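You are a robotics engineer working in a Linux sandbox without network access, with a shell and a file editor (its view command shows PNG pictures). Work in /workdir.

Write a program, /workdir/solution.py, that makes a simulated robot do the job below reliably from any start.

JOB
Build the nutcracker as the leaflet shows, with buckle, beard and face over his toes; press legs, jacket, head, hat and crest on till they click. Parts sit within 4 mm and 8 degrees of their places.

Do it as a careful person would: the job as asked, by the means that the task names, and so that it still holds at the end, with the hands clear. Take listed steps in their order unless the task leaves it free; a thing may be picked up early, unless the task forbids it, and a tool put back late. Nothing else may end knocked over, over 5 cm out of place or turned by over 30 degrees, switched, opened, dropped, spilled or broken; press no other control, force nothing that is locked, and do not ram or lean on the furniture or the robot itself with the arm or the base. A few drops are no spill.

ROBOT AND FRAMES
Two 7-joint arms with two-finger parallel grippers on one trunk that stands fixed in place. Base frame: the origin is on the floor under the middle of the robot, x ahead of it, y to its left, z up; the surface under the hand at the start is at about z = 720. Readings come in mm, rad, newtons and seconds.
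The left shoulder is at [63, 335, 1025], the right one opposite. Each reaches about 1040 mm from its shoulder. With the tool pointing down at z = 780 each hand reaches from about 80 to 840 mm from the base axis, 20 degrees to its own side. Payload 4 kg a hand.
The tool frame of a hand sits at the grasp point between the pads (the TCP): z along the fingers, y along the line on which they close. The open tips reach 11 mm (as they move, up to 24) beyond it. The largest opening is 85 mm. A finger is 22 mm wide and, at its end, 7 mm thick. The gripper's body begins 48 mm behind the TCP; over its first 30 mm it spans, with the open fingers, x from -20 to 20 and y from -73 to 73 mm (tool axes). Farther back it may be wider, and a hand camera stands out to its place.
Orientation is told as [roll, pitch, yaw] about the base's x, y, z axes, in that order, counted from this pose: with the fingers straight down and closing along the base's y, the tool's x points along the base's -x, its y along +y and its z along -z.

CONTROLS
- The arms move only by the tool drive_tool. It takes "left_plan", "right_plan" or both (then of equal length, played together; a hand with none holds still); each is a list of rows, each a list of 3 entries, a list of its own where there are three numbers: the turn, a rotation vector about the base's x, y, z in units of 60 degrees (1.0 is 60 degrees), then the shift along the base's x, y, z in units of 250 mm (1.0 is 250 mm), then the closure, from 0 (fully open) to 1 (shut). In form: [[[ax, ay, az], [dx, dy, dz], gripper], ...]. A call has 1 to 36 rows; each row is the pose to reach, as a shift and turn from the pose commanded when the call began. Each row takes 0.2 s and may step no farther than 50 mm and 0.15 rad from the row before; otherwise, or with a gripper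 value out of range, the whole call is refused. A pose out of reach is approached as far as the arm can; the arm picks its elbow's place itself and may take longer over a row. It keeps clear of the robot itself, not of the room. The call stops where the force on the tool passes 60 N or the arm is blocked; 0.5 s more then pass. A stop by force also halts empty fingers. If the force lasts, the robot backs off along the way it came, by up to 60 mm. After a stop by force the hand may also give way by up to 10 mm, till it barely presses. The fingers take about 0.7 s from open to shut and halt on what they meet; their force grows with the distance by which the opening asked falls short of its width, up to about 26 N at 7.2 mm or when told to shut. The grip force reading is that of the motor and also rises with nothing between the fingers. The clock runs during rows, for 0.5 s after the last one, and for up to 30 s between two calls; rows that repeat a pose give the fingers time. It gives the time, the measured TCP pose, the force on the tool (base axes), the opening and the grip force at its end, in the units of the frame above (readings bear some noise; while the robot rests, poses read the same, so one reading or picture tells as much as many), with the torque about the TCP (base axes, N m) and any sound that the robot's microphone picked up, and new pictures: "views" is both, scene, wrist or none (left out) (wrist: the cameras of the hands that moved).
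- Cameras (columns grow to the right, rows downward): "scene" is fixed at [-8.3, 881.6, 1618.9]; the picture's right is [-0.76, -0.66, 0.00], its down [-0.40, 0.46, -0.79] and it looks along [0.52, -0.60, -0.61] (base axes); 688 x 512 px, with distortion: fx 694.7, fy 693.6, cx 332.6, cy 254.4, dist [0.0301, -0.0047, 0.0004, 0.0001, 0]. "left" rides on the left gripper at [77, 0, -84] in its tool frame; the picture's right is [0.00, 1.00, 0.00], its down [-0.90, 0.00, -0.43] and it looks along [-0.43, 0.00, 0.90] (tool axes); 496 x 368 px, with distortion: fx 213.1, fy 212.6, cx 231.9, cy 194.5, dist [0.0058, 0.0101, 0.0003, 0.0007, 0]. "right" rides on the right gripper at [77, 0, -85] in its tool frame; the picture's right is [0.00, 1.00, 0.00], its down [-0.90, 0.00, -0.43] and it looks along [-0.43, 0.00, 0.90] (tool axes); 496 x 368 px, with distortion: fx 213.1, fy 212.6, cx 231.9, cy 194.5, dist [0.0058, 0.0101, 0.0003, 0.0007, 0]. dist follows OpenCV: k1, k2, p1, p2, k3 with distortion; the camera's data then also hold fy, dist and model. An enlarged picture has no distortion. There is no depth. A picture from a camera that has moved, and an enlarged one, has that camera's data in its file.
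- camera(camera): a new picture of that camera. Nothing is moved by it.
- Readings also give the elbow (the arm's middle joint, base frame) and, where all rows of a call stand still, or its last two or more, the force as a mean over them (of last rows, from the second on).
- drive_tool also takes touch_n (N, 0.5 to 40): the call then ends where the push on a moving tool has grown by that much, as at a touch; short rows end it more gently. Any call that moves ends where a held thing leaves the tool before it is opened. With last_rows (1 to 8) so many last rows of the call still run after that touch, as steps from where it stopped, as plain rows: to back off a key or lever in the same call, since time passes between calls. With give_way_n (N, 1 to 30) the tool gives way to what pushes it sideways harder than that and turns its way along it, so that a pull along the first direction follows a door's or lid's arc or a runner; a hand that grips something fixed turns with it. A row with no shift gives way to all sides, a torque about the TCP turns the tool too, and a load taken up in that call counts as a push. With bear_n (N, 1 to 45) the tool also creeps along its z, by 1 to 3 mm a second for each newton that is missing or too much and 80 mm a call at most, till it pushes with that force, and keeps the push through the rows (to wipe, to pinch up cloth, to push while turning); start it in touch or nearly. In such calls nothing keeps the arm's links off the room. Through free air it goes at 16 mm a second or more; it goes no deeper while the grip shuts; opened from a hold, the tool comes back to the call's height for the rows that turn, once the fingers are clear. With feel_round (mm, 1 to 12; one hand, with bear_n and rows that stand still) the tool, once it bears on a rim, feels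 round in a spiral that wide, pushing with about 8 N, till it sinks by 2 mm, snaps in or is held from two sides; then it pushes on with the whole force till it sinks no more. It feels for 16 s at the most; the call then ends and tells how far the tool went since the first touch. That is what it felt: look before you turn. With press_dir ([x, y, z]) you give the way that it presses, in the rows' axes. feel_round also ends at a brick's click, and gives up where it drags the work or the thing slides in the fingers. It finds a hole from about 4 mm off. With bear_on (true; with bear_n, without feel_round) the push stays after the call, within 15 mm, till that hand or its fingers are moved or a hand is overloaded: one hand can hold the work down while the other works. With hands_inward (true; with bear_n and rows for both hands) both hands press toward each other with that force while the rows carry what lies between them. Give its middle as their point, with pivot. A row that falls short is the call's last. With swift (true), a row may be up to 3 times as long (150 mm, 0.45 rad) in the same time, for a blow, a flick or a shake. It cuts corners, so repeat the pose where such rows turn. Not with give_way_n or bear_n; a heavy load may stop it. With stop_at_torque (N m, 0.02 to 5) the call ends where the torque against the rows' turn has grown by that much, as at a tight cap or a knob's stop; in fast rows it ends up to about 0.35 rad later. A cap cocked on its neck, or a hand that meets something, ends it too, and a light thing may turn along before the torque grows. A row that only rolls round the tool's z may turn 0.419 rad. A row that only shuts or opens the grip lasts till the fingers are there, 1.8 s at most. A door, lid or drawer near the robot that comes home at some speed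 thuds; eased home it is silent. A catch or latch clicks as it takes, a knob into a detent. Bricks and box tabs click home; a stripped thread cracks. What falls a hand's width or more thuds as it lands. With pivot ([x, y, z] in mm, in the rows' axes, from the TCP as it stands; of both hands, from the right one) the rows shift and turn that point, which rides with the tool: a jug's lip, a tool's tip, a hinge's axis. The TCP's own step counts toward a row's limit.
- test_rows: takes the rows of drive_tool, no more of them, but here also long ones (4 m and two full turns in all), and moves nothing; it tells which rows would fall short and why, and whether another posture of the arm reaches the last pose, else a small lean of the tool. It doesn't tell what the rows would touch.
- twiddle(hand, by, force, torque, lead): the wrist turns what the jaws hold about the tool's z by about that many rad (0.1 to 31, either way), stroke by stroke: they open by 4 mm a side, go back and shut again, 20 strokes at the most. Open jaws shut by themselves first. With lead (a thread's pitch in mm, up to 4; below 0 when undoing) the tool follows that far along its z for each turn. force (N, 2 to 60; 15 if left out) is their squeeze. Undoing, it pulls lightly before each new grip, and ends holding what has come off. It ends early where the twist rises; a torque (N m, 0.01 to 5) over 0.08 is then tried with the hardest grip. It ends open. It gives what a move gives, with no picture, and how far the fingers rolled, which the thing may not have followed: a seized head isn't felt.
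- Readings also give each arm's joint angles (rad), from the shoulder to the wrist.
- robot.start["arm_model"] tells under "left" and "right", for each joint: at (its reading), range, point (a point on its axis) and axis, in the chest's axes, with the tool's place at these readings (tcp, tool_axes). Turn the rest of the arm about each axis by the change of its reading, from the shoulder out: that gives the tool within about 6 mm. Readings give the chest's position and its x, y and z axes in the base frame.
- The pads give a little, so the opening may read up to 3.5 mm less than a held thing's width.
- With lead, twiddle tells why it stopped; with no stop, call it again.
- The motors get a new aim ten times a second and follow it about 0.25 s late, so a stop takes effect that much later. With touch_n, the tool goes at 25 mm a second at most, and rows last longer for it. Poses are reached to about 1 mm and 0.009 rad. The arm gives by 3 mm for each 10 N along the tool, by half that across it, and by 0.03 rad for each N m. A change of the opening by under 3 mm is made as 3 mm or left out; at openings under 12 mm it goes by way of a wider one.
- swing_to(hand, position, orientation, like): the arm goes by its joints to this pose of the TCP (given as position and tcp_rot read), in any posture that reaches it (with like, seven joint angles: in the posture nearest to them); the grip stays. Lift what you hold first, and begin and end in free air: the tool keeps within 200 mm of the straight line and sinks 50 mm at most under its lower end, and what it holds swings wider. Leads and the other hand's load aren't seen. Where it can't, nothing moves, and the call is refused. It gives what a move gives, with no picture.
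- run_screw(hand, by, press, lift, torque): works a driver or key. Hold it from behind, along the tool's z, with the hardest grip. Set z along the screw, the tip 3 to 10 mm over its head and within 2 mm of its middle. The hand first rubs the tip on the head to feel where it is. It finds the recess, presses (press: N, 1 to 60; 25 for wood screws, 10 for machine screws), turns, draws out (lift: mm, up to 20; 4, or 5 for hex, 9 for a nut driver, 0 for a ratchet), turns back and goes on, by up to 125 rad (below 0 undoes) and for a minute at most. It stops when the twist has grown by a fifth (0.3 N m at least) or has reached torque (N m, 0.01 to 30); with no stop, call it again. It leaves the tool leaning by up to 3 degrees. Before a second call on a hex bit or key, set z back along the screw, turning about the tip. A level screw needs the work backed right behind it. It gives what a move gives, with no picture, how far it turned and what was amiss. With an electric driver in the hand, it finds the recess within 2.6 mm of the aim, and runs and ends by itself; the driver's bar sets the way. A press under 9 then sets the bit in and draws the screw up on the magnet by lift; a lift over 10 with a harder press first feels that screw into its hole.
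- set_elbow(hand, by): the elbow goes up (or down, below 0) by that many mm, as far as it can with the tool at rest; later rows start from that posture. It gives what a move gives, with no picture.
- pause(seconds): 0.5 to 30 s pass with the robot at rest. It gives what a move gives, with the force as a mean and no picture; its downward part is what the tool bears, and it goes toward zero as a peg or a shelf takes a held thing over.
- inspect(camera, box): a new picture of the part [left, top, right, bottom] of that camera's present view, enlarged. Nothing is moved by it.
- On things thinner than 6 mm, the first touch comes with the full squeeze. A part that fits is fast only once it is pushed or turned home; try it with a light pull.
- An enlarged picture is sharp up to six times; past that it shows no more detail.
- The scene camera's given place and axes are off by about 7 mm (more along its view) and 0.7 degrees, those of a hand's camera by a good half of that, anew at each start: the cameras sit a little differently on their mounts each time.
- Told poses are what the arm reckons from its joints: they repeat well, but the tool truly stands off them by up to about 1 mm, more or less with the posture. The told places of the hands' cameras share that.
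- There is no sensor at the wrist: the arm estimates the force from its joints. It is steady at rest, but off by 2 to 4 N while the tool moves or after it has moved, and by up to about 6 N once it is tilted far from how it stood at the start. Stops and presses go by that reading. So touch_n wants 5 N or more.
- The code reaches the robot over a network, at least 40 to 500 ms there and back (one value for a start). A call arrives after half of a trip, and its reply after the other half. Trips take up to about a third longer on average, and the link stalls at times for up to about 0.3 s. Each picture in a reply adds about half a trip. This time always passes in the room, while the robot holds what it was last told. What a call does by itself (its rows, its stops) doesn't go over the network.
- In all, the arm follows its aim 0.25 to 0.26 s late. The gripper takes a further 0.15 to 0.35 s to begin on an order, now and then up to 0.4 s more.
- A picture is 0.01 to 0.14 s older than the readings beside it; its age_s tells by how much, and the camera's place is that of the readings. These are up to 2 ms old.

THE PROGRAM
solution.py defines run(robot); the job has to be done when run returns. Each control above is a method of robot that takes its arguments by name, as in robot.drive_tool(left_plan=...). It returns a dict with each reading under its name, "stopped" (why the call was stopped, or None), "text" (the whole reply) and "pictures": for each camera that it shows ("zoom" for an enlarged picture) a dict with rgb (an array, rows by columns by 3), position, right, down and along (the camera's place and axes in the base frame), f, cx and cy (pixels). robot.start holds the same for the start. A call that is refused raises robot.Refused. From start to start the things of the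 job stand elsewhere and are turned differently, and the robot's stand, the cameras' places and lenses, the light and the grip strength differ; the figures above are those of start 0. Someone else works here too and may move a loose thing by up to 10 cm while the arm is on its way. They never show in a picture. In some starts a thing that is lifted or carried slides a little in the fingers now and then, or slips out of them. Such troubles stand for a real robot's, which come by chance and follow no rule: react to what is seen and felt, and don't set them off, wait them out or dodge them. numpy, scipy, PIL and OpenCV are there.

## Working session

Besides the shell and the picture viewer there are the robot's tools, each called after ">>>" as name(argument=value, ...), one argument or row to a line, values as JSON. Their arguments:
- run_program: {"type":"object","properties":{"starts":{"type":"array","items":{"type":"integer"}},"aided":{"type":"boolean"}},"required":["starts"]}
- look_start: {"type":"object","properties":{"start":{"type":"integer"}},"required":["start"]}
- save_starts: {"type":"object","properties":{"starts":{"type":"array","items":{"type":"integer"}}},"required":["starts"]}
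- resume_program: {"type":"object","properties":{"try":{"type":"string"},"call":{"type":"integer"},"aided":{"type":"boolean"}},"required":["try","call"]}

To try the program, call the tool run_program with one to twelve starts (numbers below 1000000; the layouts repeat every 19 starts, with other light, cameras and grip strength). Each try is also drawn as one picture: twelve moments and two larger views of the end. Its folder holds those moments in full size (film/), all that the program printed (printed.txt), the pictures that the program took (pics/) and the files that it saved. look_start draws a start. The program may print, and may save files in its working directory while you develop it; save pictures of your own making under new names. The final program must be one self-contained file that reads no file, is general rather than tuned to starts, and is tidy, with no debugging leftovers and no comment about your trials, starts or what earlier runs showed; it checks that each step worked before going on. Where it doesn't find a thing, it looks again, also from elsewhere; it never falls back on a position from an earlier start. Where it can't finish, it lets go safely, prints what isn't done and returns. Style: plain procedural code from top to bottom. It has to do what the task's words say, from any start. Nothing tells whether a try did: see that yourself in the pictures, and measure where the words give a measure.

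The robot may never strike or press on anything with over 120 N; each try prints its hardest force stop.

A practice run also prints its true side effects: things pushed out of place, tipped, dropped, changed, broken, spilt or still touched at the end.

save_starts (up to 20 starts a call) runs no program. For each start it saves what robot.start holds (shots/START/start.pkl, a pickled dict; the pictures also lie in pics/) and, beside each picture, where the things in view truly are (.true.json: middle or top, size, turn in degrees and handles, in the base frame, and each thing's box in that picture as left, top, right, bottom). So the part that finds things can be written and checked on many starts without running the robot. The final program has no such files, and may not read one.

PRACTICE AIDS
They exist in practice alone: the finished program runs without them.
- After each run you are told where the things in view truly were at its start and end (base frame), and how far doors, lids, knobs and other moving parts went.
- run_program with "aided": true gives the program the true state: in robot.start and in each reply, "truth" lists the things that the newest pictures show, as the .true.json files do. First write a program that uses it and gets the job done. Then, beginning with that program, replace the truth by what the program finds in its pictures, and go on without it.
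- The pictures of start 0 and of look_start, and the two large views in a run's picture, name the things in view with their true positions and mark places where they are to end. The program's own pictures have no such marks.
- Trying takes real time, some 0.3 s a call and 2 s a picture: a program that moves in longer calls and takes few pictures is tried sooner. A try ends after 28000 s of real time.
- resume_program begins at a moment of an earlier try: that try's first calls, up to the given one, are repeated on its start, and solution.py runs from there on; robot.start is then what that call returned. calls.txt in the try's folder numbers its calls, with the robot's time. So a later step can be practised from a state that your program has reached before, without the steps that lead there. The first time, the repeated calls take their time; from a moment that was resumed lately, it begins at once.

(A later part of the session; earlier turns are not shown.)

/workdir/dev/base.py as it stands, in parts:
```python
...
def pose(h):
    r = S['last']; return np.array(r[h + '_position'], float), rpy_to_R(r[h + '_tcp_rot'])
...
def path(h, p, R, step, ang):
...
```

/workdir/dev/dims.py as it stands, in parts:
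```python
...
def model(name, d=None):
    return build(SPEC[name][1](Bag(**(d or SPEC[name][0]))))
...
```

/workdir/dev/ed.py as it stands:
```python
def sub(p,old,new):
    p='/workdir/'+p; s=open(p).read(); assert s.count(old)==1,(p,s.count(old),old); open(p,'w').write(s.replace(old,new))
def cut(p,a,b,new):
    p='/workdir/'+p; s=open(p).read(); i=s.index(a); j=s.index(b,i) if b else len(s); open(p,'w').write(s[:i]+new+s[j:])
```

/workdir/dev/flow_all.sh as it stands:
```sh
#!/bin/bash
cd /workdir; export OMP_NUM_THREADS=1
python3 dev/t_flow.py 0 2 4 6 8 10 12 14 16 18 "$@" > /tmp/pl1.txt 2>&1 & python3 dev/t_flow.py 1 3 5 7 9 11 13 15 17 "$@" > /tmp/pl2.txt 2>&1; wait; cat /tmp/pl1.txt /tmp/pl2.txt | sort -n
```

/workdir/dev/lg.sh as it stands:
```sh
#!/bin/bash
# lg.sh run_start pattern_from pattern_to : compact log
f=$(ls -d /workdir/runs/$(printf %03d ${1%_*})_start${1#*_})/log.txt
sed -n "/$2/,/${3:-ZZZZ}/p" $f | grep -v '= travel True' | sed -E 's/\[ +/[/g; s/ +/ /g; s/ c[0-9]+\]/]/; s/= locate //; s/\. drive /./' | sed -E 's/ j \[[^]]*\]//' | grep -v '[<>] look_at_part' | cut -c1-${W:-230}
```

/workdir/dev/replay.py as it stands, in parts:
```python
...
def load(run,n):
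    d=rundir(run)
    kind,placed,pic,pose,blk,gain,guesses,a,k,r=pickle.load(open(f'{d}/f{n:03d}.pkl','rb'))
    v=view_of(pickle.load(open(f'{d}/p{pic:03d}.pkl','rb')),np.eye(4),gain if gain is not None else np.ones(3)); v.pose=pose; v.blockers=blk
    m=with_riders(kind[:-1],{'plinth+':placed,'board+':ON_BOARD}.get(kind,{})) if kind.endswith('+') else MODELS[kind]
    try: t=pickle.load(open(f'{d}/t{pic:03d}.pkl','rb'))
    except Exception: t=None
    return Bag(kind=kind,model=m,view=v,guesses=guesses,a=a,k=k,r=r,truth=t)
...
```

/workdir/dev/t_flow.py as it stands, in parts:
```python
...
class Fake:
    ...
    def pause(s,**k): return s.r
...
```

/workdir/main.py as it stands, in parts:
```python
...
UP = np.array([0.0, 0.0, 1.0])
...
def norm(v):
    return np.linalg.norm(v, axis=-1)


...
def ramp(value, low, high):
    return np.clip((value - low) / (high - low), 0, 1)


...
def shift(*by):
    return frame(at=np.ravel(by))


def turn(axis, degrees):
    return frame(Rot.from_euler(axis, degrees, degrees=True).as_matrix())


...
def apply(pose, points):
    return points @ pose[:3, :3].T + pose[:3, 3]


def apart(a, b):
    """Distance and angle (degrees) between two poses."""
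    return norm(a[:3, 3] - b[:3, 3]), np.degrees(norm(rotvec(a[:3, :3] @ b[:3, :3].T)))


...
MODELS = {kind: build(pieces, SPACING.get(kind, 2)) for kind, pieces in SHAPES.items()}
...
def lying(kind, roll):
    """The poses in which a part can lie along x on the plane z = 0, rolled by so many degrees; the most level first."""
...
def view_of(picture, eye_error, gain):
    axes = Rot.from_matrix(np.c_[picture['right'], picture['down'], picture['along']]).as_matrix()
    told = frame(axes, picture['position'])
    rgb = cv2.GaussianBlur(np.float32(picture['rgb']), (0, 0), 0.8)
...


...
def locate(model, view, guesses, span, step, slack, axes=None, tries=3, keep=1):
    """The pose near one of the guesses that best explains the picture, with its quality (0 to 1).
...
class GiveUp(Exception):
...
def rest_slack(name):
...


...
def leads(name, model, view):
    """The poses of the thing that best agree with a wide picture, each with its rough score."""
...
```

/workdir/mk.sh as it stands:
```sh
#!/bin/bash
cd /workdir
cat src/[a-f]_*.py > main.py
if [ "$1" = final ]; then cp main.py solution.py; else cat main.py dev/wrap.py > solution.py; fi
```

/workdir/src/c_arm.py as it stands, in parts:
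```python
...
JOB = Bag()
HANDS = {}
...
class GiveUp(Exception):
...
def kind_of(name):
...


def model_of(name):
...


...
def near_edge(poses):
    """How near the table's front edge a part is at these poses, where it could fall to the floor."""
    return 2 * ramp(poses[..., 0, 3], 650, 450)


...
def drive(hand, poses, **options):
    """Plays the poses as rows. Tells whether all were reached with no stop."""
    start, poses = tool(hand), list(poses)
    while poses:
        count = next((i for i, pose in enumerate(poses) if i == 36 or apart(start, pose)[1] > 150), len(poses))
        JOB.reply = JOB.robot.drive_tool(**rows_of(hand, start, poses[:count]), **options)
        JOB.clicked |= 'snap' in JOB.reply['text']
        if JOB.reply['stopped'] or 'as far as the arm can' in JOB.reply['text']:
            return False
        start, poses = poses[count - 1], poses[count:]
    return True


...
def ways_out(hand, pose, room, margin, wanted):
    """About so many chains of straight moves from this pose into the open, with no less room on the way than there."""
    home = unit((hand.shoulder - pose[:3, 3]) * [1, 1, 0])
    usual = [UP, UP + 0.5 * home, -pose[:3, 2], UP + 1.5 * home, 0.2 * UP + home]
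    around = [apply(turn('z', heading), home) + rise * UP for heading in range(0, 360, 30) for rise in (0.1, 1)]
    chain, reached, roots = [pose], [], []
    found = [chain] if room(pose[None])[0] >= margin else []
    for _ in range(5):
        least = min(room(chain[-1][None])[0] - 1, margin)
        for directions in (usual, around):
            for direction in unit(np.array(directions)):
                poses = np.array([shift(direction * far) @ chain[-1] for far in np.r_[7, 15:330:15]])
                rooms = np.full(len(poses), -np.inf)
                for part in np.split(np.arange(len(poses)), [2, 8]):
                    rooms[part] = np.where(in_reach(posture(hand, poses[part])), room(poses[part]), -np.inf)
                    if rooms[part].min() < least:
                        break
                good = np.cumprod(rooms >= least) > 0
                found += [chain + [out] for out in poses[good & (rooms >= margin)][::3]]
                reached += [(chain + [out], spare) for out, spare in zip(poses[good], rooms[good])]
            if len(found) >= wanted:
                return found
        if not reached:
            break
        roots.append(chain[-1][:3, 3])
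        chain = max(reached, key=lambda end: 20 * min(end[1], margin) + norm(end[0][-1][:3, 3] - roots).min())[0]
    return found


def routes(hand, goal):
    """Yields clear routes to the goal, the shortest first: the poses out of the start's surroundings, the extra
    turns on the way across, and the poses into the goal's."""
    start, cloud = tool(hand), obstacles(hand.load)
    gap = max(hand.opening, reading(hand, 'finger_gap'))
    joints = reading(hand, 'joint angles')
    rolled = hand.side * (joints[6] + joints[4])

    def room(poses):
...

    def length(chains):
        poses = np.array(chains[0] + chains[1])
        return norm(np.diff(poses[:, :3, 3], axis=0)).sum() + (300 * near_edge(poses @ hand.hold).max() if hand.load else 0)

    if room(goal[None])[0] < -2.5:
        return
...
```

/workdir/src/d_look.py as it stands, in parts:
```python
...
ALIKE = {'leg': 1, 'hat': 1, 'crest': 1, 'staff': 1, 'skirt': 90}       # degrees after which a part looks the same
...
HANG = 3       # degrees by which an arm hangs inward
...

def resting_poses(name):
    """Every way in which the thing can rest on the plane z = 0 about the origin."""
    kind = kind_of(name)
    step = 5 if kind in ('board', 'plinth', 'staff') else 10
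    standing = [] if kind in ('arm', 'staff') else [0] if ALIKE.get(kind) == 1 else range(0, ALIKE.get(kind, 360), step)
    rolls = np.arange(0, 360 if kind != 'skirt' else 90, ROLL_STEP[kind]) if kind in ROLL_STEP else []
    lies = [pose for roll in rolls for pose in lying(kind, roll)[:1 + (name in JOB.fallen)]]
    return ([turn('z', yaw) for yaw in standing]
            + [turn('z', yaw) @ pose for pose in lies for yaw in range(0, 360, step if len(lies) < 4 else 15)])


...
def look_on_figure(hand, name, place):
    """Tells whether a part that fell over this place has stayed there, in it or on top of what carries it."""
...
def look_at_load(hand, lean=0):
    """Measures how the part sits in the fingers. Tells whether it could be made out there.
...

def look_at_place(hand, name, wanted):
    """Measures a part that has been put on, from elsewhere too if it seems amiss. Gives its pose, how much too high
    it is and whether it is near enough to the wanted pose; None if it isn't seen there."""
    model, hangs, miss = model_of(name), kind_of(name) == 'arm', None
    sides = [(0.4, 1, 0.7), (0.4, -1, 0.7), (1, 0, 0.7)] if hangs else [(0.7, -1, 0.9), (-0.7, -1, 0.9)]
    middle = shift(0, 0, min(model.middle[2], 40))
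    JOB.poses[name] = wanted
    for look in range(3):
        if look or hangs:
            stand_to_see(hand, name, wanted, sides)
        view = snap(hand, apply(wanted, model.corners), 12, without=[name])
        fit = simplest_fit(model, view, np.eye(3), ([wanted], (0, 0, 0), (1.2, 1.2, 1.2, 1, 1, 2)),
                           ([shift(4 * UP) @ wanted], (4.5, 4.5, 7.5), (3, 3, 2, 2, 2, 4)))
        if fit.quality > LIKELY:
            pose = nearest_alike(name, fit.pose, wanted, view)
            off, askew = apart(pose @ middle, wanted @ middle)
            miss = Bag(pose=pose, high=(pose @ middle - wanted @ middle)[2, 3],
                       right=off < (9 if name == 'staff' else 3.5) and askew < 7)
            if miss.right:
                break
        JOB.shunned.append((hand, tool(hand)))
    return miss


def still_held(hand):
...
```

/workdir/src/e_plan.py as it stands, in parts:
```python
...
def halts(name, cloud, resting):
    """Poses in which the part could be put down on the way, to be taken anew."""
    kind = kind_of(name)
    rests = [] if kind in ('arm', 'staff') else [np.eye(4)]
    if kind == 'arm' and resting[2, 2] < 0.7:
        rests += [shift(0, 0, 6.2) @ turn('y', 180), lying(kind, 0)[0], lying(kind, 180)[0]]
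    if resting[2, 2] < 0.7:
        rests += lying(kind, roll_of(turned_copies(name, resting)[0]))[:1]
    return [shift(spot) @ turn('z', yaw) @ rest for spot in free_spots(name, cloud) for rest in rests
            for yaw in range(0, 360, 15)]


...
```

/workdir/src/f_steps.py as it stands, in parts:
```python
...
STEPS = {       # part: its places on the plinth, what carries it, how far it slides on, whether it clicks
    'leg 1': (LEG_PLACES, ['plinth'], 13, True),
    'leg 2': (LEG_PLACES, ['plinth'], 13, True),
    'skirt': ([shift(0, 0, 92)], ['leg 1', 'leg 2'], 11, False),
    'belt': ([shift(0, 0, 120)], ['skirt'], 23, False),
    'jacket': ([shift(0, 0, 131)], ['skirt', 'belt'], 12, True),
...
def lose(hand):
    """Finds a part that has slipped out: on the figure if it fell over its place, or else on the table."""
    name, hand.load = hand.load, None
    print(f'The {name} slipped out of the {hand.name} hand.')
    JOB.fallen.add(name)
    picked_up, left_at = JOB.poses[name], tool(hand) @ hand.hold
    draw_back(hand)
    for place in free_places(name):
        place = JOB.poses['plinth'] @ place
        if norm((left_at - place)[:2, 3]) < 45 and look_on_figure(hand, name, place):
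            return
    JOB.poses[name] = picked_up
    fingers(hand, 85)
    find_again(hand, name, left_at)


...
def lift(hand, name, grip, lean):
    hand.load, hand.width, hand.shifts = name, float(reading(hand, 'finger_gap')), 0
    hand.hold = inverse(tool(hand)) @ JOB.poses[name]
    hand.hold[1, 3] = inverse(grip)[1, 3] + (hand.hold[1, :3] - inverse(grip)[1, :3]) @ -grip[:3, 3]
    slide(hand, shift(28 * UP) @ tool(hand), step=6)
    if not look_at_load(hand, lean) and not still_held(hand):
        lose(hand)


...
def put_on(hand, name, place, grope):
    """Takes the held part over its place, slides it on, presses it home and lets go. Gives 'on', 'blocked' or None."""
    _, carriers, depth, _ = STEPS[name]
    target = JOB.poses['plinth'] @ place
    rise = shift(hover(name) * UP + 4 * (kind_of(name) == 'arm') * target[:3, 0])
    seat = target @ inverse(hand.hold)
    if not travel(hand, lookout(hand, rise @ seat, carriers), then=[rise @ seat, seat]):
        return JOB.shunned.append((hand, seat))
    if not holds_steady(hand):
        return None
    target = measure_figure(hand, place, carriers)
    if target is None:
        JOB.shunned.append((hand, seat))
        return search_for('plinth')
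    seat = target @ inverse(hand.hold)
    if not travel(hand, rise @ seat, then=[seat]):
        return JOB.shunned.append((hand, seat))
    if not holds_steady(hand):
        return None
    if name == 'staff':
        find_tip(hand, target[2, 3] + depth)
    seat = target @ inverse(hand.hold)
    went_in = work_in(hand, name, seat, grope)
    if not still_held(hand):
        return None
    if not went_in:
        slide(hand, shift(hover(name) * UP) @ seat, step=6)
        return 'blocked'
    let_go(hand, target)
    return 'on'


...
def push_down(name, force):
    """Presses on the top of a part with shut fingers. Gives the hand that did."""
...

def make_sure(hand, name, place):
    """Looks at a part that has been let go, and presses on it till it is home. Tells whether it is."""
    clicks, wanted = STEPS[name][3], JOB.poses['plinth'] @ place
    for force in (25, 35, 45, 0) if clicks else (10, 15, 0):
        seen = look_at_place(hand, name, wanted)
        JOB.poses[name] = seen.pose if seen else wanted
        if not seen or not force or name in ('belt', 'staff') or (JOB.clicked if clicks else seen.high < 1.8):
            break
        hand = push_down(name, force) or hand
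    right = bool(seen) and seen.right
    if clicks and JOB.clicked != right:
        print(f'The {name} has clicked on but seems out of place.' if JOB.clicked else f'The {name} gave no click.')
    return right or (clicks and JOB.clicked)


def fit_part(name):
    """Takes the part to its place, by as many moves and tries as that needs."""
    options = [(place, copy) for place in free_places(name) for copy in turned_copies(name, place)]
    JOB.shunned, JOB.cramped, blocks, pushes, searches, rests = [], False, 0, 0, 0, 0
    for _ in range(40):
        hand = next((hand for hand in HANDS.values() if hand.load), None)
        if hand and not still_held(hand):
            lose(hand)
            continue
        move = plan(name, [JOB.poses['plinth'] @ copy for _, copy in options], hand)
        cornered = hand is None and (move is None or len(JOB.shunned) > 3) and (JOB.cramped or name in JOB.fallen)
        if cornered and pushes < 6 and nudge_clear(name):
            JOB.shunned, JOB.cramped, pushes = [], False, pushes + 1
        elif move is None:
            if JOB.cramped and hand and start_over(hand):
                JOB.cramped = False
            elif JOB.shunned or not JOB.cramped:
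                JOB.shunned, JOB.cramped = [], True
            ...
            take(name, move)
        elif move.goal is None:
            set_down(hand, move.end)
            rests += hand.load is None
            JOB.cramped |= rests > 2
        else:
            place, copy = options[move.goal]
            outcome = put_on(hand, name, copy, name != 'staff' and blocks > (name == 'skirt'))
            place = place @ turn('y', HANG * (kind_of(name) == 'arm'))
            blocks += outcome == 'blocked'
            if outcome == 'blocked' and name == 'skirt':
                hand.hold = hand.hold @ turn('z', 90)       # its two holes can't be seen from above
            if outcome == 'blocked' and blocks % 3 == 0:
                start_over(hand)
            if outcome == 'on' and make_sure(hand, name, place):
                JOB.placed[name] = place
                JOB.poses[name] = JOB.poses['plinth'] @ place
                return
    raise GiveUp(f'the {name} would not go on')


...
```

```bash
cd /workdir && python3 - <<'E'
import sys; sys.path.insert(0,'dev')
from ed import *
# 2: arm standing on its epaulette
sub('src/d_look.py',"""    standing = [] if kind in ('arm', 'staff') else [0] if ALIKE.get(kind) == 1 else range(0, ALIKE.get(kind, 360), step)
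""","""    yaws = [] if kind == 'staff' else [0] if ALIKE.get(kind) == 1 else range(0, ALIKE.get(kind, 360), step)
""")
sub('src/d_look.py',"""    return ([turn('z', yaw) for yaw in standing]
""","""    return ([turn('z', yaw) @ standing(kind) for yaw in yaws]
""")
sub('src/d_look.py',"""def resting_poses(name):""","""def standing(kind):
    \"\"\"How a thing stands on the plane z = 0; an arm does so upside down, on its epaulette.\"\"\"
    return shift(0, 0, 6.2) @ turn('y', 180) if kind == 'arm' else np.eye(4)


def resting_poses(name):""")
sub('src/e_plan.py',"[shift(0, 0, 6.2) @ turn('y', 180), lying(kind, 0)[0]","[standing(kind), lying(kind, 0)[0]")
# 3: final gap reading
sub('src/c_arm.py',"""        if JOB.reply['stopped'] or 'as far as the arm can' in JOB.reply['text']:
            return False
""","""        if JOB.reply['stopped'] or 'as far as the arm can' in JOB.reply['text']:
            if 'left the tool' in JOB.reply['text']:
                JOB.reply = JOB.robot.pause(seconds=1)       # the empty fingers are still closing
            return False
""")
# 1: a part that is in its place is not taken again
sub('src/f_steps.py','''    """Finds a part that has slipped out: on the figure if it fell over its place, or else on the table."""''',
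'''    """Finds a part that has slipped out: on the figure if it fell over its place, or else on the table.
    Gives that place if the part has come to sit in it."""''')
sub('src/f_steps.py',"""        place = JOB.poses['plinth'] @ place
        if norm((left_at - place)[:2, 3]) < 45 and look_on_figure(hand, name, place):
            return
""","""        target = JOB.poses['plinth'] @ place
        if norm((left_at - target)[:2, 3]) < 45 and look_on_figure(hand, name, target):
            return place if sits_at(name, JOB.poses[name], target) else None
""")
sub('src/f_steps.py',"""    if not look_at_load(hand, lean) and not still_held(hand):
        lose(hand)
""","""    look_at_load(hand, lean)
""")
sub('src/f_steps.py',"""    if not still_held(hand):
        return None
    if not went_in:""","""    if not still_held(hand) and not JOB.clicked:
        return None
    if not went_in:""")
cut('src/f_steps.py','def make_sure','def fit_part','''def make_sure(hand, name, place):
    """Looks at a part that has been let go, and presses on it till it is home. Notes it as placed if it is."""
    place = place @ turn('y', HANG * (kind_of(name) == 'arm'))
    clicks, wanted = STEPS[name][3], JOB.poses['plinth'] @ place
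    for force in (25, 35, 45, 0) if clicks else (10, 15, 0):
        seen = look_at_place(hand, name, wanted)
        JOB.poses[name] = seen.pose if seen else wanted
        if not seen or not force or name in ('belt', 'staff') or (JOB.clicked if clicks else seen.high < 1.8):
            break
        hand = push_down(name, force) or hand
    right = bool(seen) and seen.right
    if clicks and JOB.clicked != right:
        print(f'The {name} has clicked on but seems out of place.' if JOB.clicked else f'The {name} gave no click.')
    if right or (clicks and JOB.clicked):
        JOB.placed[name], JOB.poses[name] = place, wanted


''')
sub('src/f_steps.py',"""    JOB.shunned, JOB.cramped, blocks, pushes, searches, rests = [], False, 0, 0, 0, 0
    for _ in range(40):
        hand = next((hand for hand in HANDS.values() if hand.load), None)
        if hand and not still_held(hand):
            lose(hand)
            continue
""","""    JOB.shunned, JOB.cramped, JOB.clicked = [], False, False
    blocks = pushes = searches = rests = 0
    for _ in range(40):
        if name in JOB.placed:
            return
        hand = next((hand for hand in HANDS.values() if hand.load), None)
        if hand and not still_held(hand):
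            if (place := lose(hand)) is not None:
                make_sure(hand, name, place)
            continue
""")
sub('src/f_steps.py',"""            place = place @ turn('y', HANG * (kind_of(name) == 'arm'))
            blocks +=""","""            blocks +=""")
sub('src/f_steps.py',"""            if outcome == 'on' and make_sure(hand, name, place):
                JOB.placed[name] = place
                JOB.poses[name] = JOB.poses['plinth'] @ place
                return
""","""            if outcome == 'on':
                make_sure(hand, name, place)
""")
sub('src/d_look.py',"""def look_at_place(hand, name, wanted):""","""def middle_of(name, pose):
    return pose @ shift(0, 0, min(model_of(name).middle[2], 40))


def sits_at(name, pose, wanted):
    \"\"\"Whether a part at this pose is near enough to the wanted one; the staff may lean in its hole.\"\"\"
    off, askew = apart(middle_of(name, pose), middle_of(name, wanted))
    return off < (9 if name == 'staff' else 3.5) and askew < 7


def look_at_place(hand, name, wanted):""")
sub('src/d_look.py',"""    middle = shift(0, 0, min(model.middle[2], 40))
    JOB.poses[name] = wanted
""","""    JOB.poses[name] = wanted
""")
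sub('src/d_look.py',"""            off, askew = apart(pose @ middle, wanted @ middle)
            miss = Bag(pose=pose, high=(pose @ middle - wanted @ middle)[2, 3],
                       right=off < (9 if name == 'staff' else 3.5) and askew < 7)
""","""            high = (middle_of(name, pose) - middle_of(name, wanted))[2, 3]
            miss = Bag(pose=pose, high=high, right=sits_at(name, pose, wanted))
""")
E
grep -n "name in JOB.placed" src/*.py
```

```text
src/f_steps.py:383:        if name in JOB.placed:
```

```bash
cd /workdir && cat /tmp/bash_jobs.1000/10e2bed4398e/stdout; python3 - <<'E'
import sys; sys.path.insert(0,'dev')
from ed import *
sub('src/c_arm.py',"""    def length(chains):
        poses = np.array(chains[0] + chains[1])
        return norm(np.diff(poses[:, :3, 3], axis=0)).sum() + (300 * near_edge(poses @ hand.hold).max() if hand.load else 0)

""","""    def length(chains):
        return burden(hand, np.array(chains[0] + chains[1]))

""")
sub('src/c_arm.py','''def routes(hand, goal):''','''def burden(hand, stops):
    """The length of the way through these poses; a load counts the more, the higher and nearer the edge it goes."""
    steps = norm(np.diff(stops[:, :3, 3], axis=0))
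    if hand.load:
        held = np.linspace(stops[:-1], stops[1:], 5) @ hand.hold
        steps *= 1 + np.mean(near_edge(held) * (held[..., 2, 3] - JOB.table + 50) / 25, 0)
    return steps.sum()


def routes(hand, goal):''')
sub('src/c_arm.py',"""    usual = [UP, UP + 0.5 * home, -pose[:3, 2], UP + 1.5 * home, 0.2 * UP + home]
""","""    ahead = np.eye(3)[0]
    usual = [UP + ahead, 0.2 * UP + ahead][:2 * bool(hand.load)]
    usual += [UP, UP + 0.5 * home, -pose[:3, 2], UP + 1.5 * home, 0.2 * UP + home]
""")
sub('src/c_arm.py',"ramp(poses[..., 0, 3], 650, 450)","ramp(poses[..., 0, 3], 680, 450)")
E
./mk.sh; cp /tmp/flow0.txt /tmp/flow_before.txt; timeout 570 dev/flow_all.sh > /tmp/flow1.txt; grep -o '([0-9]*s.*' /tmp/flow1.txt | tr '\n' ' '; grep -c GIVEUP /tmp/flow1.txt
```

```text
(61s 17m L5761 R173) (48s 15m L6405 R167) (61s 16m L5780 R168) (46s 16m L5933 R331) (70s 14m L6593 R461) (55s 15m L6325 R255) (90s 16m L7165 R288) (48s 16m L6171 R46) (50s 19m L6760 R553) (46s 18m L6431 R510) (86s 19m L7260 R392) (44s 15m L6049 R13) (66s 15m L6083 R17) (64s 17m L6523 R584) (41s 16m L5815 R84) (47s 18m L5867 R551) (45s 15m L5991 R306) (67s 14m L6072 R311) (45s 13m L5755 R100) 0
0
```

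```bash
cd /workdir && sleep 100; pgrep -fa t_flow; cat /tmp/pl1.txt /tmp/pl2.txt | sort -n > /tmp/flow1.txt;  grep -o '^[0-9]* \|([0-9]*s.*' /tmp/flow1.txt | tr '\n' ' '; grep -c GIVEUP /tmp/flow1.txt; grep -o ' X[a-z_]*' /tmp/flow0.txt | sort | uniq -c; grep -o ' X[a-z_]*' /tmp/flow1.txt | sort | uniq -c
```

```text
0  (61s 18m L7018 R111) 1  (48s 15m L6695 R116) 2  (61s 17m L6167 R77) 3  (46s 17m L6502 R181) 4  (68s 14m L6880 R192) 5  (55s 15m L6750 R105) 6  (90s 17m L7614 R40) 7  (49s 17m L6405 R25) 8  (50s 20m L7270 R357) 9  (47s 17m L6747 R330) 10  (75s 19m L7258 R671) 11  (44s 15m L6510 R14) 12  (68s 16m L6504 R2) 13  (65s 18m L7310 R148) 14  (42s 17m L6208 R65) 15  (42s 19m L6202 R527) 16  (47s 15m L6110 R185) 17  (69s 15m L6919 R200) 0
```

```bash
cd /workdir && cat dev/hk.sh /tmp/one.py dev/resume_hook.py; W=150 dev/lg.sh 54_428 'fit_part arm 2' | grep -v -E '\] ?\.[lr] [0-9]+ \[' | head -60
```

```text
#!/bin/sh
# usage: dev/hk.sh 020_start15 staff [extra.py]
cd /workdir
(echo "STATE='/workdir/runs/$1/state_$2.pkl'"; cat dev/resume_hook.py; [ -n "$3" ] && cat $3) > dev/hook.py
python3 -c "import pickle,sys;sys.path.insert(0,'.');import main;print('call',pickle.load(open('runs/$1/state_$2.pkl','rb'))[0])"
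_fp = fit_part
def fit_part(name):
    if name in JOB.placed: return
    JOB.fallen.add(name)
    _fp(name)
    raise GiveUp('one part only')
def _run(robot):
    call, job, hands = _pk.load(open(STATE,'rb'))
    _N.call = call; JOB.reply = {}
    r = robot.pause(seconds=0.5)
    r = dict(r, pictures={n: robot.r.camera(camera=n)['pictures'][n] for n in ('left','right')})
    robot.start = r
    _begin = globals()['begin']
    def begin(robot):
        _begin(robot); vars(JOB).update(job)
        for h in hands: vars(HANDS[h]).update(hands[h])
    globals()['begin'] = begin
    globals()['get_bearings'] = lambda: None
    _main(robot)
[239 t393] > fit_part arm 2
[239 t393] = plan arm 2 left w21.8 lean0 tilt 22 at [763.9 480.5 848.7] goal 0 end [634.7 62.4 908.8][0. 0. -112.6]
[239 t393] > take arm 2
[243 t400] f82 p74 arm q0.98 e0.96 c1.00 n3 [761.9 472.8 830.8][0.8 3.8 88.4] ERR [-0.6 -1.5 0.8] yaw 0 tilt 4/3
[244 t400] .l 17 {'touch_n': 10} [762.5 480.6 850.5] F [0.9 2.1 2.8] gap 36.1 
[245 t404] f83 p75 arm q0.97 e0.95 c1.00 n3 [762.1 473.6 829.9][0.3 3.3 87.9] ERR [-0.1 -0.4 -0.1] yaw -0 tilt 3/3
[249 t409] f84 p76 arm q0.96 e0.96 c0.96 n1 [762.6 473.3 858.8][-0.1 3. 87.5] ERR [0.5 -0.6 -0.2] yaw -0 tilt 3/3
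[249 t409] = look_at_load True hold [-13.9 -0.3 -14.1][-0.8 24.1 -0.9]
[249 t409] = plan arm 2 left w22.1 lean0 tilt 24 at [632.3 55.8 927.4] goal 0 end [634.7 62.4 908.8][0. 0. -112.6]
[249 t409] > put_on left arm 2 False
[251 t413] = travel False left
[251 t413] > lose left
The arm 2 slipped out of the left hand.
[254 t417] . pause l 0 {'seconds': 2} [659.3 272.4 1075.2] F [-0.2 -0.3 1.5] gap 85.1 
[254 t420] > search_for arm 2
[257 t423] > find arm 2
[258 t423] f85 p78 arm 2+ q0.86 e0.83 c0.91 n193 [744. 228.4 730.8]zyz[100. 91.5 -93. ] 
[258 t423] < find True
[258 t423] = plan arm 2 left w19.7 lean0 tilt 16 at [756.1 197.9 753.2] goal None end [700.3 267.5 731.8]zyz[30. 87. -93.]
[258 t423] > take arm 2
[261 t445] f86 p79 arm q0.94 e0.93 c0.95 n3 [743.4 230.4 732.3]zyz[100.8 89.4 -91.1] ERR [-0. 1. 2.] yaw -0 tilt 89/89
[261 t445] f87 p79 arm q0.94 e0.93 c0.95 n195 [743.4 230.4 732.3]zyz[100.8 89.4 -91. ] ERR [-0. 1. 2.] yaw -0 tilt 89/89
[261 t445] = plan arm 2 left w19.7 lean0 tilt 26 at [755.9 204. 751.6] goal None end [604.1 -116.2 731. ]zyz[75. 88. -91.]
[261 t445] > take arm 2
[264 t464] f88 p80 arm q0.94 e0.94 c0.94 n3 [743.7 230.3 731.5]zyz[100.8 89.5 -91. ] ERR [0.3 0.9 1.2] yaw -0 tilt 89/89
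[264 t464] f89 p80 arm q0.94 e0.94 c0.94 n195 [743.7 230.2 731.4]zyz[100.8 89.5 -91. ] ERR [0.3 0.8 1.1] yaw -0 tilt 89/89
[264 t464] = plan None
[264 t464] > nudge_clear arm 2
[268 t475] .l 7 {'touch_n': 7.5} [763.3 148.9 754.9] F [0.7 1.3 3.7] gap 0.0 
[269 t477] .l 14 {'touch_n': 10} [749. 201.9 755.2] F [0.6 0.3 0.8] gap 0.0 
[272 t484] . pause l 0 {'seconds': 2} [733. 217.1 850.8] F [-0.8 0.8 -0.2] gap 0.0 
[273 t487] f90 p81 arm q0.49 e0.37 c0.75 n3 [728.6 268.8 731.7]zyz[108.5 89.1 -87.9] ERR [-4.3 -2.4 1.1] yaw -10 tilt 89/89
[273 t487] f91 p81 arm q0.92 e0.91 c0.92 n195 [727.5 268.6 733.6]zyz[118.4 88.8 -91.2] ERR [0.2 -0.2 2.9] yaw 0 tilt 89/89
[273 t487] < nudge_clear True
[273 t487] = plan arm 2 left w19.9 lean0 tilt 21 at [746.7 237.4 752.9] goal None end [670. 250. 726.]zyz[-60. 180. 0.]
[273 t487] > take arm 2
[277 t508] f92 p82 arm q0.93 e0.93 c0.94 n3 [728.6 264.9 732.9]zyz[118. 89.9 -89.8] ERR [1. -4.1 2.9] yaw -0 tilt 90/89
[277 t508] f93 p82 arm q0.93 e0.93 c0.94 n195 [728.6 264.8 732.9]zyz[118. 90. -89.9] ERR [1. -4.1 2.9] yaw -0 tilt 90/89
[278 t508] .l 17 {'touch_n': 10} [748.3 234. 752.2] F [-0.5 2.4 3.2] gap 34.0 
[279 t513] f94 p83 arm q0.92 e0.94 c0.90 n3 [728.9 264.4 731.9]zyz[118. 90.5 -91.2] ERR [1.4 -4.6 2.2] yaw -0 tilt 90/89
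[283 t517] f95 p84 arm q0.94 e0.91 c0.97 n1 [728.8 264.8 759.7]zyz[117.4 90.5 -91.3] ERR [1. -4.3 2. ] yaw -1 tilt 91/89
[283 t517] = look_at_load True hold [31.9 7.5 -26.4]zyz[-0.6 102.1 -75.6]
[283 t517] = plan arm 2 left w20.0 lean0 tilt 78 at [650.9 242.2 762.7] goal None end [670. 250. 726.]zyz[-60. 180. 0.]
[283 t517] > set_down left
[285 t536] = travel False left
[285 t536] > lose left
The arm 2 slipped out of the left hand.
[288 t541] . pause l 0 {'seconds': 2} [680.8 222.9 956.1] F [-0.5 2.4 1.1] gap 84.9 
[288 t543] > search_for arm 2
[291 t546] > find arm 2
[292 t546] f96 p86 arm 2+ q0.63 e0.51 c0.87 n193 [672.6 203.1 729.7]zyz[115.6 92.9 91.6] 
[292 t546] f97 p86 arm q0.92 e0.91 c0.95 n100 [670.2 206.7 741.8]zyz[114.8 110.2 87.5] ERR [-1. 1.8 9.9] yaw 1 tilt 110/110
[292 t546] < find True
[292 t546] = plan arm 2 left w19.6 lean0 tilt 15 at [680.6 174.7 771.9] goal None end [595. -150. 726.]zyz[105. 180. 0.]
[292 t546] > take arm 2
[295 t567] f98 p87 arm q0.88 e0.84 c0.95 n3 [673.6 201.2 738.2]zyz[115.6 112.6 89.7] ERR [2.6 -3. 7.6] yaw 1 tilt 113/110
[295 t567] f99 p87 arm q0.88 e0.84 c0.95 n195 [673.6 201.2 738.1]zyz[115.6 112.6 90.1] ERR [2.6 -3. 7.5] yaw 1 tilt 113/110
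[296 t567] .l 17 {'touch_n': 10} [684.5 171.6 769.3] F [1.8 0.3 0.8] gap 33.1 
[297 t573] f100 p88 arm q0.93 e0.91 c0.96 n3 [673.5 201.5 735.5]zyz[115.3 111.8 89.5] ERR [2.4 -2.9 4.5] yaw 0 tilt 112/110
[301 t578] f101 p89 arm q0.94 e0.92 c0.97 n1 [674. 201.3 764.1]zyz[114.9 111.6 89.4] ERR [2.7 -3.2 4. ] yaw 1 tilt 112/110
```

```bash
cd /workdir && cat > /tmp/one2.py <<'E'
_fp = fit_part
def fit_part(name):
    if name in JOB.placed: return
    _fp(name)
    raise GiveUp('one part only')
E
dev/hk.sh 054_start428 arm2 /tmp/one2.py; ls runs/054_start428 | grep -v -E '^[pft][0-9]' | head -30
```

```text
call 239
calls.txt
film
film.png
log.txt
pics
printed.txt
solution.py
state_arm1.pkl
state_arm2.pkl
state_belt.pkl
state_jacket.pkl
state_leg1.pkl
state_leg2.pkl
state_skirt.pkl
```

>>> resume_program(
  try="054_start428",
  call=239,
  aided=true,
)

```text
start 428: the program ran to its end; ended at 456 s after 39 calls; force stops 0; side effects: none; picture: runs/055_start428/film.png
truly, at the start (base frame, mm): nutcracker plinth middle [646.0, 93.0, 738.0], turned 68.0 degrees; coat skirt middle [570.0, -130.0, 746.0], turned -141.0 degrees; buckled belt middle [691.0, 488.0, 746.0], turned -92.0 degrees; sleeved arm middle [759.0, 409.0, 795.0], turned -92.0 degrees; sleeved arm middle [762.0, 472.0, 795.0], turned 88.0 degrees; parade staff middle [632.0, 485.0, 810.0], turned -92.0 degrees; booted leg middle [598.0, 386.0, 780.0], turned -92.0 degrees; booted leg middle [658.0, 384.0, 780.0], turned -92.0 degrees; braided jacket middle [874.0, -242.0, 747.0], turned -126.0 degrees; painted head middle [668.0, -250.0, 746.0], turned -44.0 degrees; tall hat middle [681.0, -75.0, 744.0], turned 28.0 degrees; hat crest middle [806.0, -181.0, 729.0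], turned 100.0 degrees; nutcracker parts board middle [686.0, 443.0, 775.0], turned -92.0 degrees; nutcracker leaflet middle [869.0, 78.0, 853.0], turned -91.0 degrees
truly, at the end (base frame, mm): nutcracker plinth middle [646.0, 93.0, 738.0], turned 68.0 degrees; coat skirt middle [646.0, 92.0, 838.0], turned -112.0 degrees; buckled belt middle [647.0, 92.0, 846.0], turned 68.0 degrees; sleeved arm middle [658.0, 121.0, 874.0], turned 67.0 degrees; sleeved arm middle [634.0, 63.0, 874.0], turned -113.0 degrees; parade staff middle [632.0, 485.0, 810.0], turned -92.0 degrees; booted leg middle [651.0, 106.0, 784.0], turned 158.0 degrees; booted leg middle [640.0, 79.0, 784.0], turned -99.0 degrees; braided jacket middle [641.0, 94.0, 890.0], turned 67.0 degrees; painted head middle [668.0, -250.0, 746.0], turned -44.0 degrees; tall hat middle [681.0, -75.0, 744.0], turned 28.0 degrees; nutcracker parts board middle [686.0, 443.0, 775.0], turned -92.0 degrees
Stopped: one part only. Not done: head, hat, crest, staff.
```

```bash
cd /workdir && W=170 dev/lg.sh 54_428 'fit_part arm 2' | grep -v -E '\] ?\.[lr] [0-9]+ \[' | sed -n '61,110p'; cat dev/t_fall.py | head -40
```

```text
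[301 t578] = look_at_load True hold [38.1 -7.6 -24.1]zyz[0.1 102. 75. ]
[301 t578] = plan arm 2 left w20.5 lean0 tilt 78 at [579.4 -157.6 768.3] goal None end [595. -150. 726.]zyz[105. 180. 0.]
[301 t578] > set_down left
[303 t596] = travel False left
[303 t596] > lose left
The arm 2 slipped out of the left hand.
[306 t600] . pause l 0 {'seconds': 2} [515.1 -157.2 805.4] F [-0.4 4.3 3.8] gap 85.1 
[306 t603] > search_for arm 2
[306 t603] > park left
[311 t616] > find arm 2
[312 t616] f102 p91 arm 2+ q0.85 e0.79 c0.93 n193 [569.6 -151.5 731.3]zyz[-9.2 90.5 -96.6] 
[312 t616] f103 p91 arm q0.92 e0.91 c0.94 n100 [569.8 -149.8 739.3]zyz[-8.8 89.7 -92.6] ERR [-0.8 1.5 9.1] yaw -1 tilt 90/89
[312 t616] < find True
[312 t616] = plan arm 2 left w19.5 lean0 tilt 40 at [522.6 -154.5 751.4] goal None end [595. -50. 726.]zyz[-45. 180. 0.]
[312 t616] > take arm 2
[312 t616] > park right
[317 t640] f104 p92 arm q0.91 e0.89 c0.94 n3 [568.8 -151.5 733.3]zyz[-8.6 87.9 -90. ] ERR [-1.8 -0.2 2.1] yaw -1 tilt 88/89
[317 t640] f105 p92 arm q0.91 e0.90 c0.94 n195 [568.8 -151.5 733.3]zyz[-8.6 87.9 -90. ] ERR [-1.8 -0.2 2.1] yaw -1 tilt 88/89
[317 t640] = plan arm 2 left w19.5 lean0 tilt 42 at [521.3 -152.1 750.7] goal None end [595. -50. 726.]zyz[-60. 180. 0.]
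[317 t640] > take arm 2
[320 t650] f106 p93 arm q0.93 e0.92 c0.94 n3 [568.4 -151. 733.1]zyz[-8.5 88.8 -88.1] ERR [-2.3 0.2 2.3] yaw -0 tilt 89/89
[320 t650] f107 p93 arm q0.93 e0.92 c0.94 n195 [568.3 -151. 733.1]zyz[-8.5 88.8 -88.1] ERR [-2.3 0.2 2.4] yaw -0 tilt 89/89
[321 t650] .l 17 {'touch_n': 10} [521.4 -152.2 750.6] F [0.5 0.4 3.1] gap 33.6 
[322 t656] f108 p94 arm q0.93 e0.92 c0.95 n3 [569. -151.3 732.3]zyz[-8.9 88.5 -88.5] ERR [-1.6 0.1 1.4] yaw -1 tilt 88/89
[325 t659] f109 p95 arm q0.94 e0.93 c0.94 n1 [569.1 -150.8 760.3]zyz[-8.6 88.4 -88.4] ERR [-1.5 0.4 1.3] yaw -1 tilt 88/89
[325 t659] = look_at_load True hold [-23.2 -7.7 -45.3]zyz[179.9 129.5 -90.5]
[325 t659] = plan arm 2 left w20.5 lean0 tilt 51 at [573.6 -53.2 772.7] goal None end [595. -50. 726.]zyz[-60. 180. 0.]
[325 t659] > set_down left
[328 t675] > holds_steady left
[329 t675] f110 p96 arm q0.25 e0.21 c0.34 n1 [596.1 -50.4 754.2]zyz[-14.4 179.6 45.4] ERR [-1.1 0.7 26.3] yaw -16 tilt 180/174
[329 t675] f111 p96 arm q0.50 e0.42 c0.66 n170 [593.5 -53.6 735.5]zyz[-133.5 175.3 -73.7] ERR [-1.6 -0.6 7.4] yaw -16 tilt 175/174
[329 t675] f112 p96 arm q0.57 e0.51 c0.68 n96 [592.8 -56.3 736.2]zyz[-126.8 172.3 -70. ] ERR [-1.4 -1.5 8. ] yaw -13 tilt 172/174
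[329 t675] = look_at_load False hold [-23.2 -7.7 -45.3]zyz[179.9 129.5 -90.5]
[329 t675] > put_aside left
[332 t682] .l 17 {'touch_n': 7.5} [648.2 245.9 801.1] F [0.6 3.4 3.1] gap 17.9 ["stopped in row 8 (left hand): the force on the tool changed by as much as was asked; the 
[335 t689] < put_aside True
[336 t689] . pause l 0 {'seconds': 2} [604.4 221.5 843. ] F [-0.9 4.3 0.4] gap 34.5 
[337 t691] f113 p97 arm q0.34 e0.29 c0.43 n3 [693.3 261.9 731.8]zyz[30.6 88.8 93.1] ERR [-17.8 -12. -29.9] yaw -23 tilt 89/180
[337 t691] f114 p97 arm q0.49 e0.43 c0.60 n195 [701. 275.1 744. ]zyz[29.1 70.4 -177.5] ERR [-8.9 3.1 -28.8] yaw 72 tilt 70/180
[337 t691] f115 p97 arm q0.54 e0.44 c0.73 n100 [697.6 272.8 757.7]zyz[30.5 58.4 -179.3] ERR [-9.1 1.7 -21.6] yaw 68 tilt 58/180
[337 t691] > search_for arm 2
[341 t700] > find arm 2
[342 t700] f116 p99 arm 2+ q0.35 e0.37 c0.32 n193 [684.1 254.6 740.1]zyz[-32.3 85.9 1.3] 
[342 t700] < find False
[345 t704] > find arm 2
[346 t704] f117 p101 arm 2+ q0.45 e0.38 c0.56 n193 [668.1 236.1 740. ]zyz[-121. 85.6 -51.8] 
[346 t704] f118 p101 arm q0.47 e0.44 c0.52 n100 [677.9 248.2 733.5]zyz[-123.3 137. -90.2] ERR [10. 12.2 -1.9] yaw 3 tilt 137/180
[346 t704] < find False
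[349 t712] > find arm 2
[349 t712] < find False
"""Flow for parts that have fallen near where they were lifted."""
import sys; sys.path.insert(0,'/workdir/dev')
from t_flow import *
import t_flow
rng=np.random.default_rng(int(sys.argv[1])); G={}
for k in range(int(sys.argv[2])):
  for name in sys.argv[3:]:
    name=name.replace('_',' '); s=rng.integers(19); world(s); JOB.grips=G; JOB.robot=Fake(); LOG.clear(); t0=time.time()
    for h in HANDS.values(): JOB.robot.put(h.name,shift(575,300*h.side,1025)@turn('y',-28)@turn('z',180)@DOWN)
    JOB.reply=JOB.robot.r
    for n in STEPS:
        if n==name: break
        JOB.placed[n]=STEPS[n][0][n.endswith('2')]; JOB.poses[n]=JOB.poses['plinth']@JOB.placed[n]
    JOB.fallen.add(name); R=[r for r in resting_poses(name) if r[2,2]<0.7 and (kind_of(name)!='arm' or abs(r[2,1])>0.9)]; cloud=obstacles(name); m=model_of(name)
    while True:
        p=JOB.poses[name][:3,3]+np.r_[rng.normal(-15,45),rng.normal(0,45),0]; p[2]=support(name,p); T=shift(p)@R[rng.integers(len(R))]
        pts=apply(T,m.skin[::5])
        if cloud.tree.query(pts[pts[:,2]>p[2]+6])[0].min()>5 and all(support(name,q)==p[2] for q in pts[::9]): break
    JOB.poses[name]=T
    try: M.fit_part(name); r='ok'
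    except GiveUp as e: r='GIVEUP '+str(e)[:8]
    print(s,name,p,'pitch %.0f'%-np.degrees(np.arcsin(T[2,2])),r,' '.join(LOG)[:120],f'{time.time()-t0:.0f}s',flush=True)
```

```bash
cd /workdir && rm -f dev/hook.py; cat > /tmp/t1.py <<'E'
import sys,pickle,warnings; warnings.simplefilter('ignore'); sys.path.insert(0,'/workdir')
from main import *
np.set_printoptions(precision=1,suppress=True)
d='runs/054_start428/'
call,job,hands=pickle.load(open(d+'state_arm2.pkl','rb')); vars(JOB).update(job); JOB.fallen={'arm 2'}
for f,p in ((114,97),(117,101)):
    kind,placed,pic,pose,bl,gain,guesses,a,k,r=pickle.load(open(d+f'f{f:03d}.pkl','rb'))
    v=view_of(pickle.load(open(d+f'p{p:03d}.pkl','rb')),np.eye(4),gain); v.pose=pose; v.blockers=bl
    m=MODELS['arm']; mid=apply(guesses[0],m.middle*UP); under=shift(mid[0],mid[1],JOB.table)
    fit=locate(m,v,guesses[:1]+[under@x for x in resting_poses('arm 2')],(12,12,0),2,rest_slack('arm 2'),tries=6)
    print(f,fit.quality,fit.pose[:3,3],fit.pose[2,2],[t for t in pickle.load(open(d+f't{p:03d}.pkl','rb')) if 'arm' in t['name']][-1]['centre'])
for p in (98,100,102,103,104):
    try: P=pickle.load(open(d+f'p{p:03d}.pkl','rb'))
    except: continue
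    h='left' if P['position'][1]>0 else 'right'
    v=view_of(P,hands[h]['eye_error'],hands[h]['gain'])
    for n in hands: HANDS[n]=Bag(**hands[n])
    L=leads('arm 2',MODELS['arm'],v)
    print(p,[(np.round(s,2),T[:3,3].round(),T[2,2].round(1)) for T,s in sorted(L,key=lambda x:-x[1])[:2]])
E
python3 /tmp/t1.py
```

```text
114 0.9217962052961003 [679.2 254.4 727. ] -0.9999422838612763 [681.0, 256.0, 761.0]
117 0.814581479774178 [682.4 254.2 726.6] -0.9998177137046811 [681.0, 256.0, 761.0]
98 [(np.float64(1.39), array([681., 253., 726.]), np.float64(-1.0))]
100 [(np.float64(1.65), array([682., 253., 726.]), np.float64(-1.0))]
102 []
103 [(np.float64(1.4), array([676., 270., 726.]), np.float64(-1.0))]
104 [(np.float64(1.47), array([675., 268., 726.]), np.float64(-1.0))]
```

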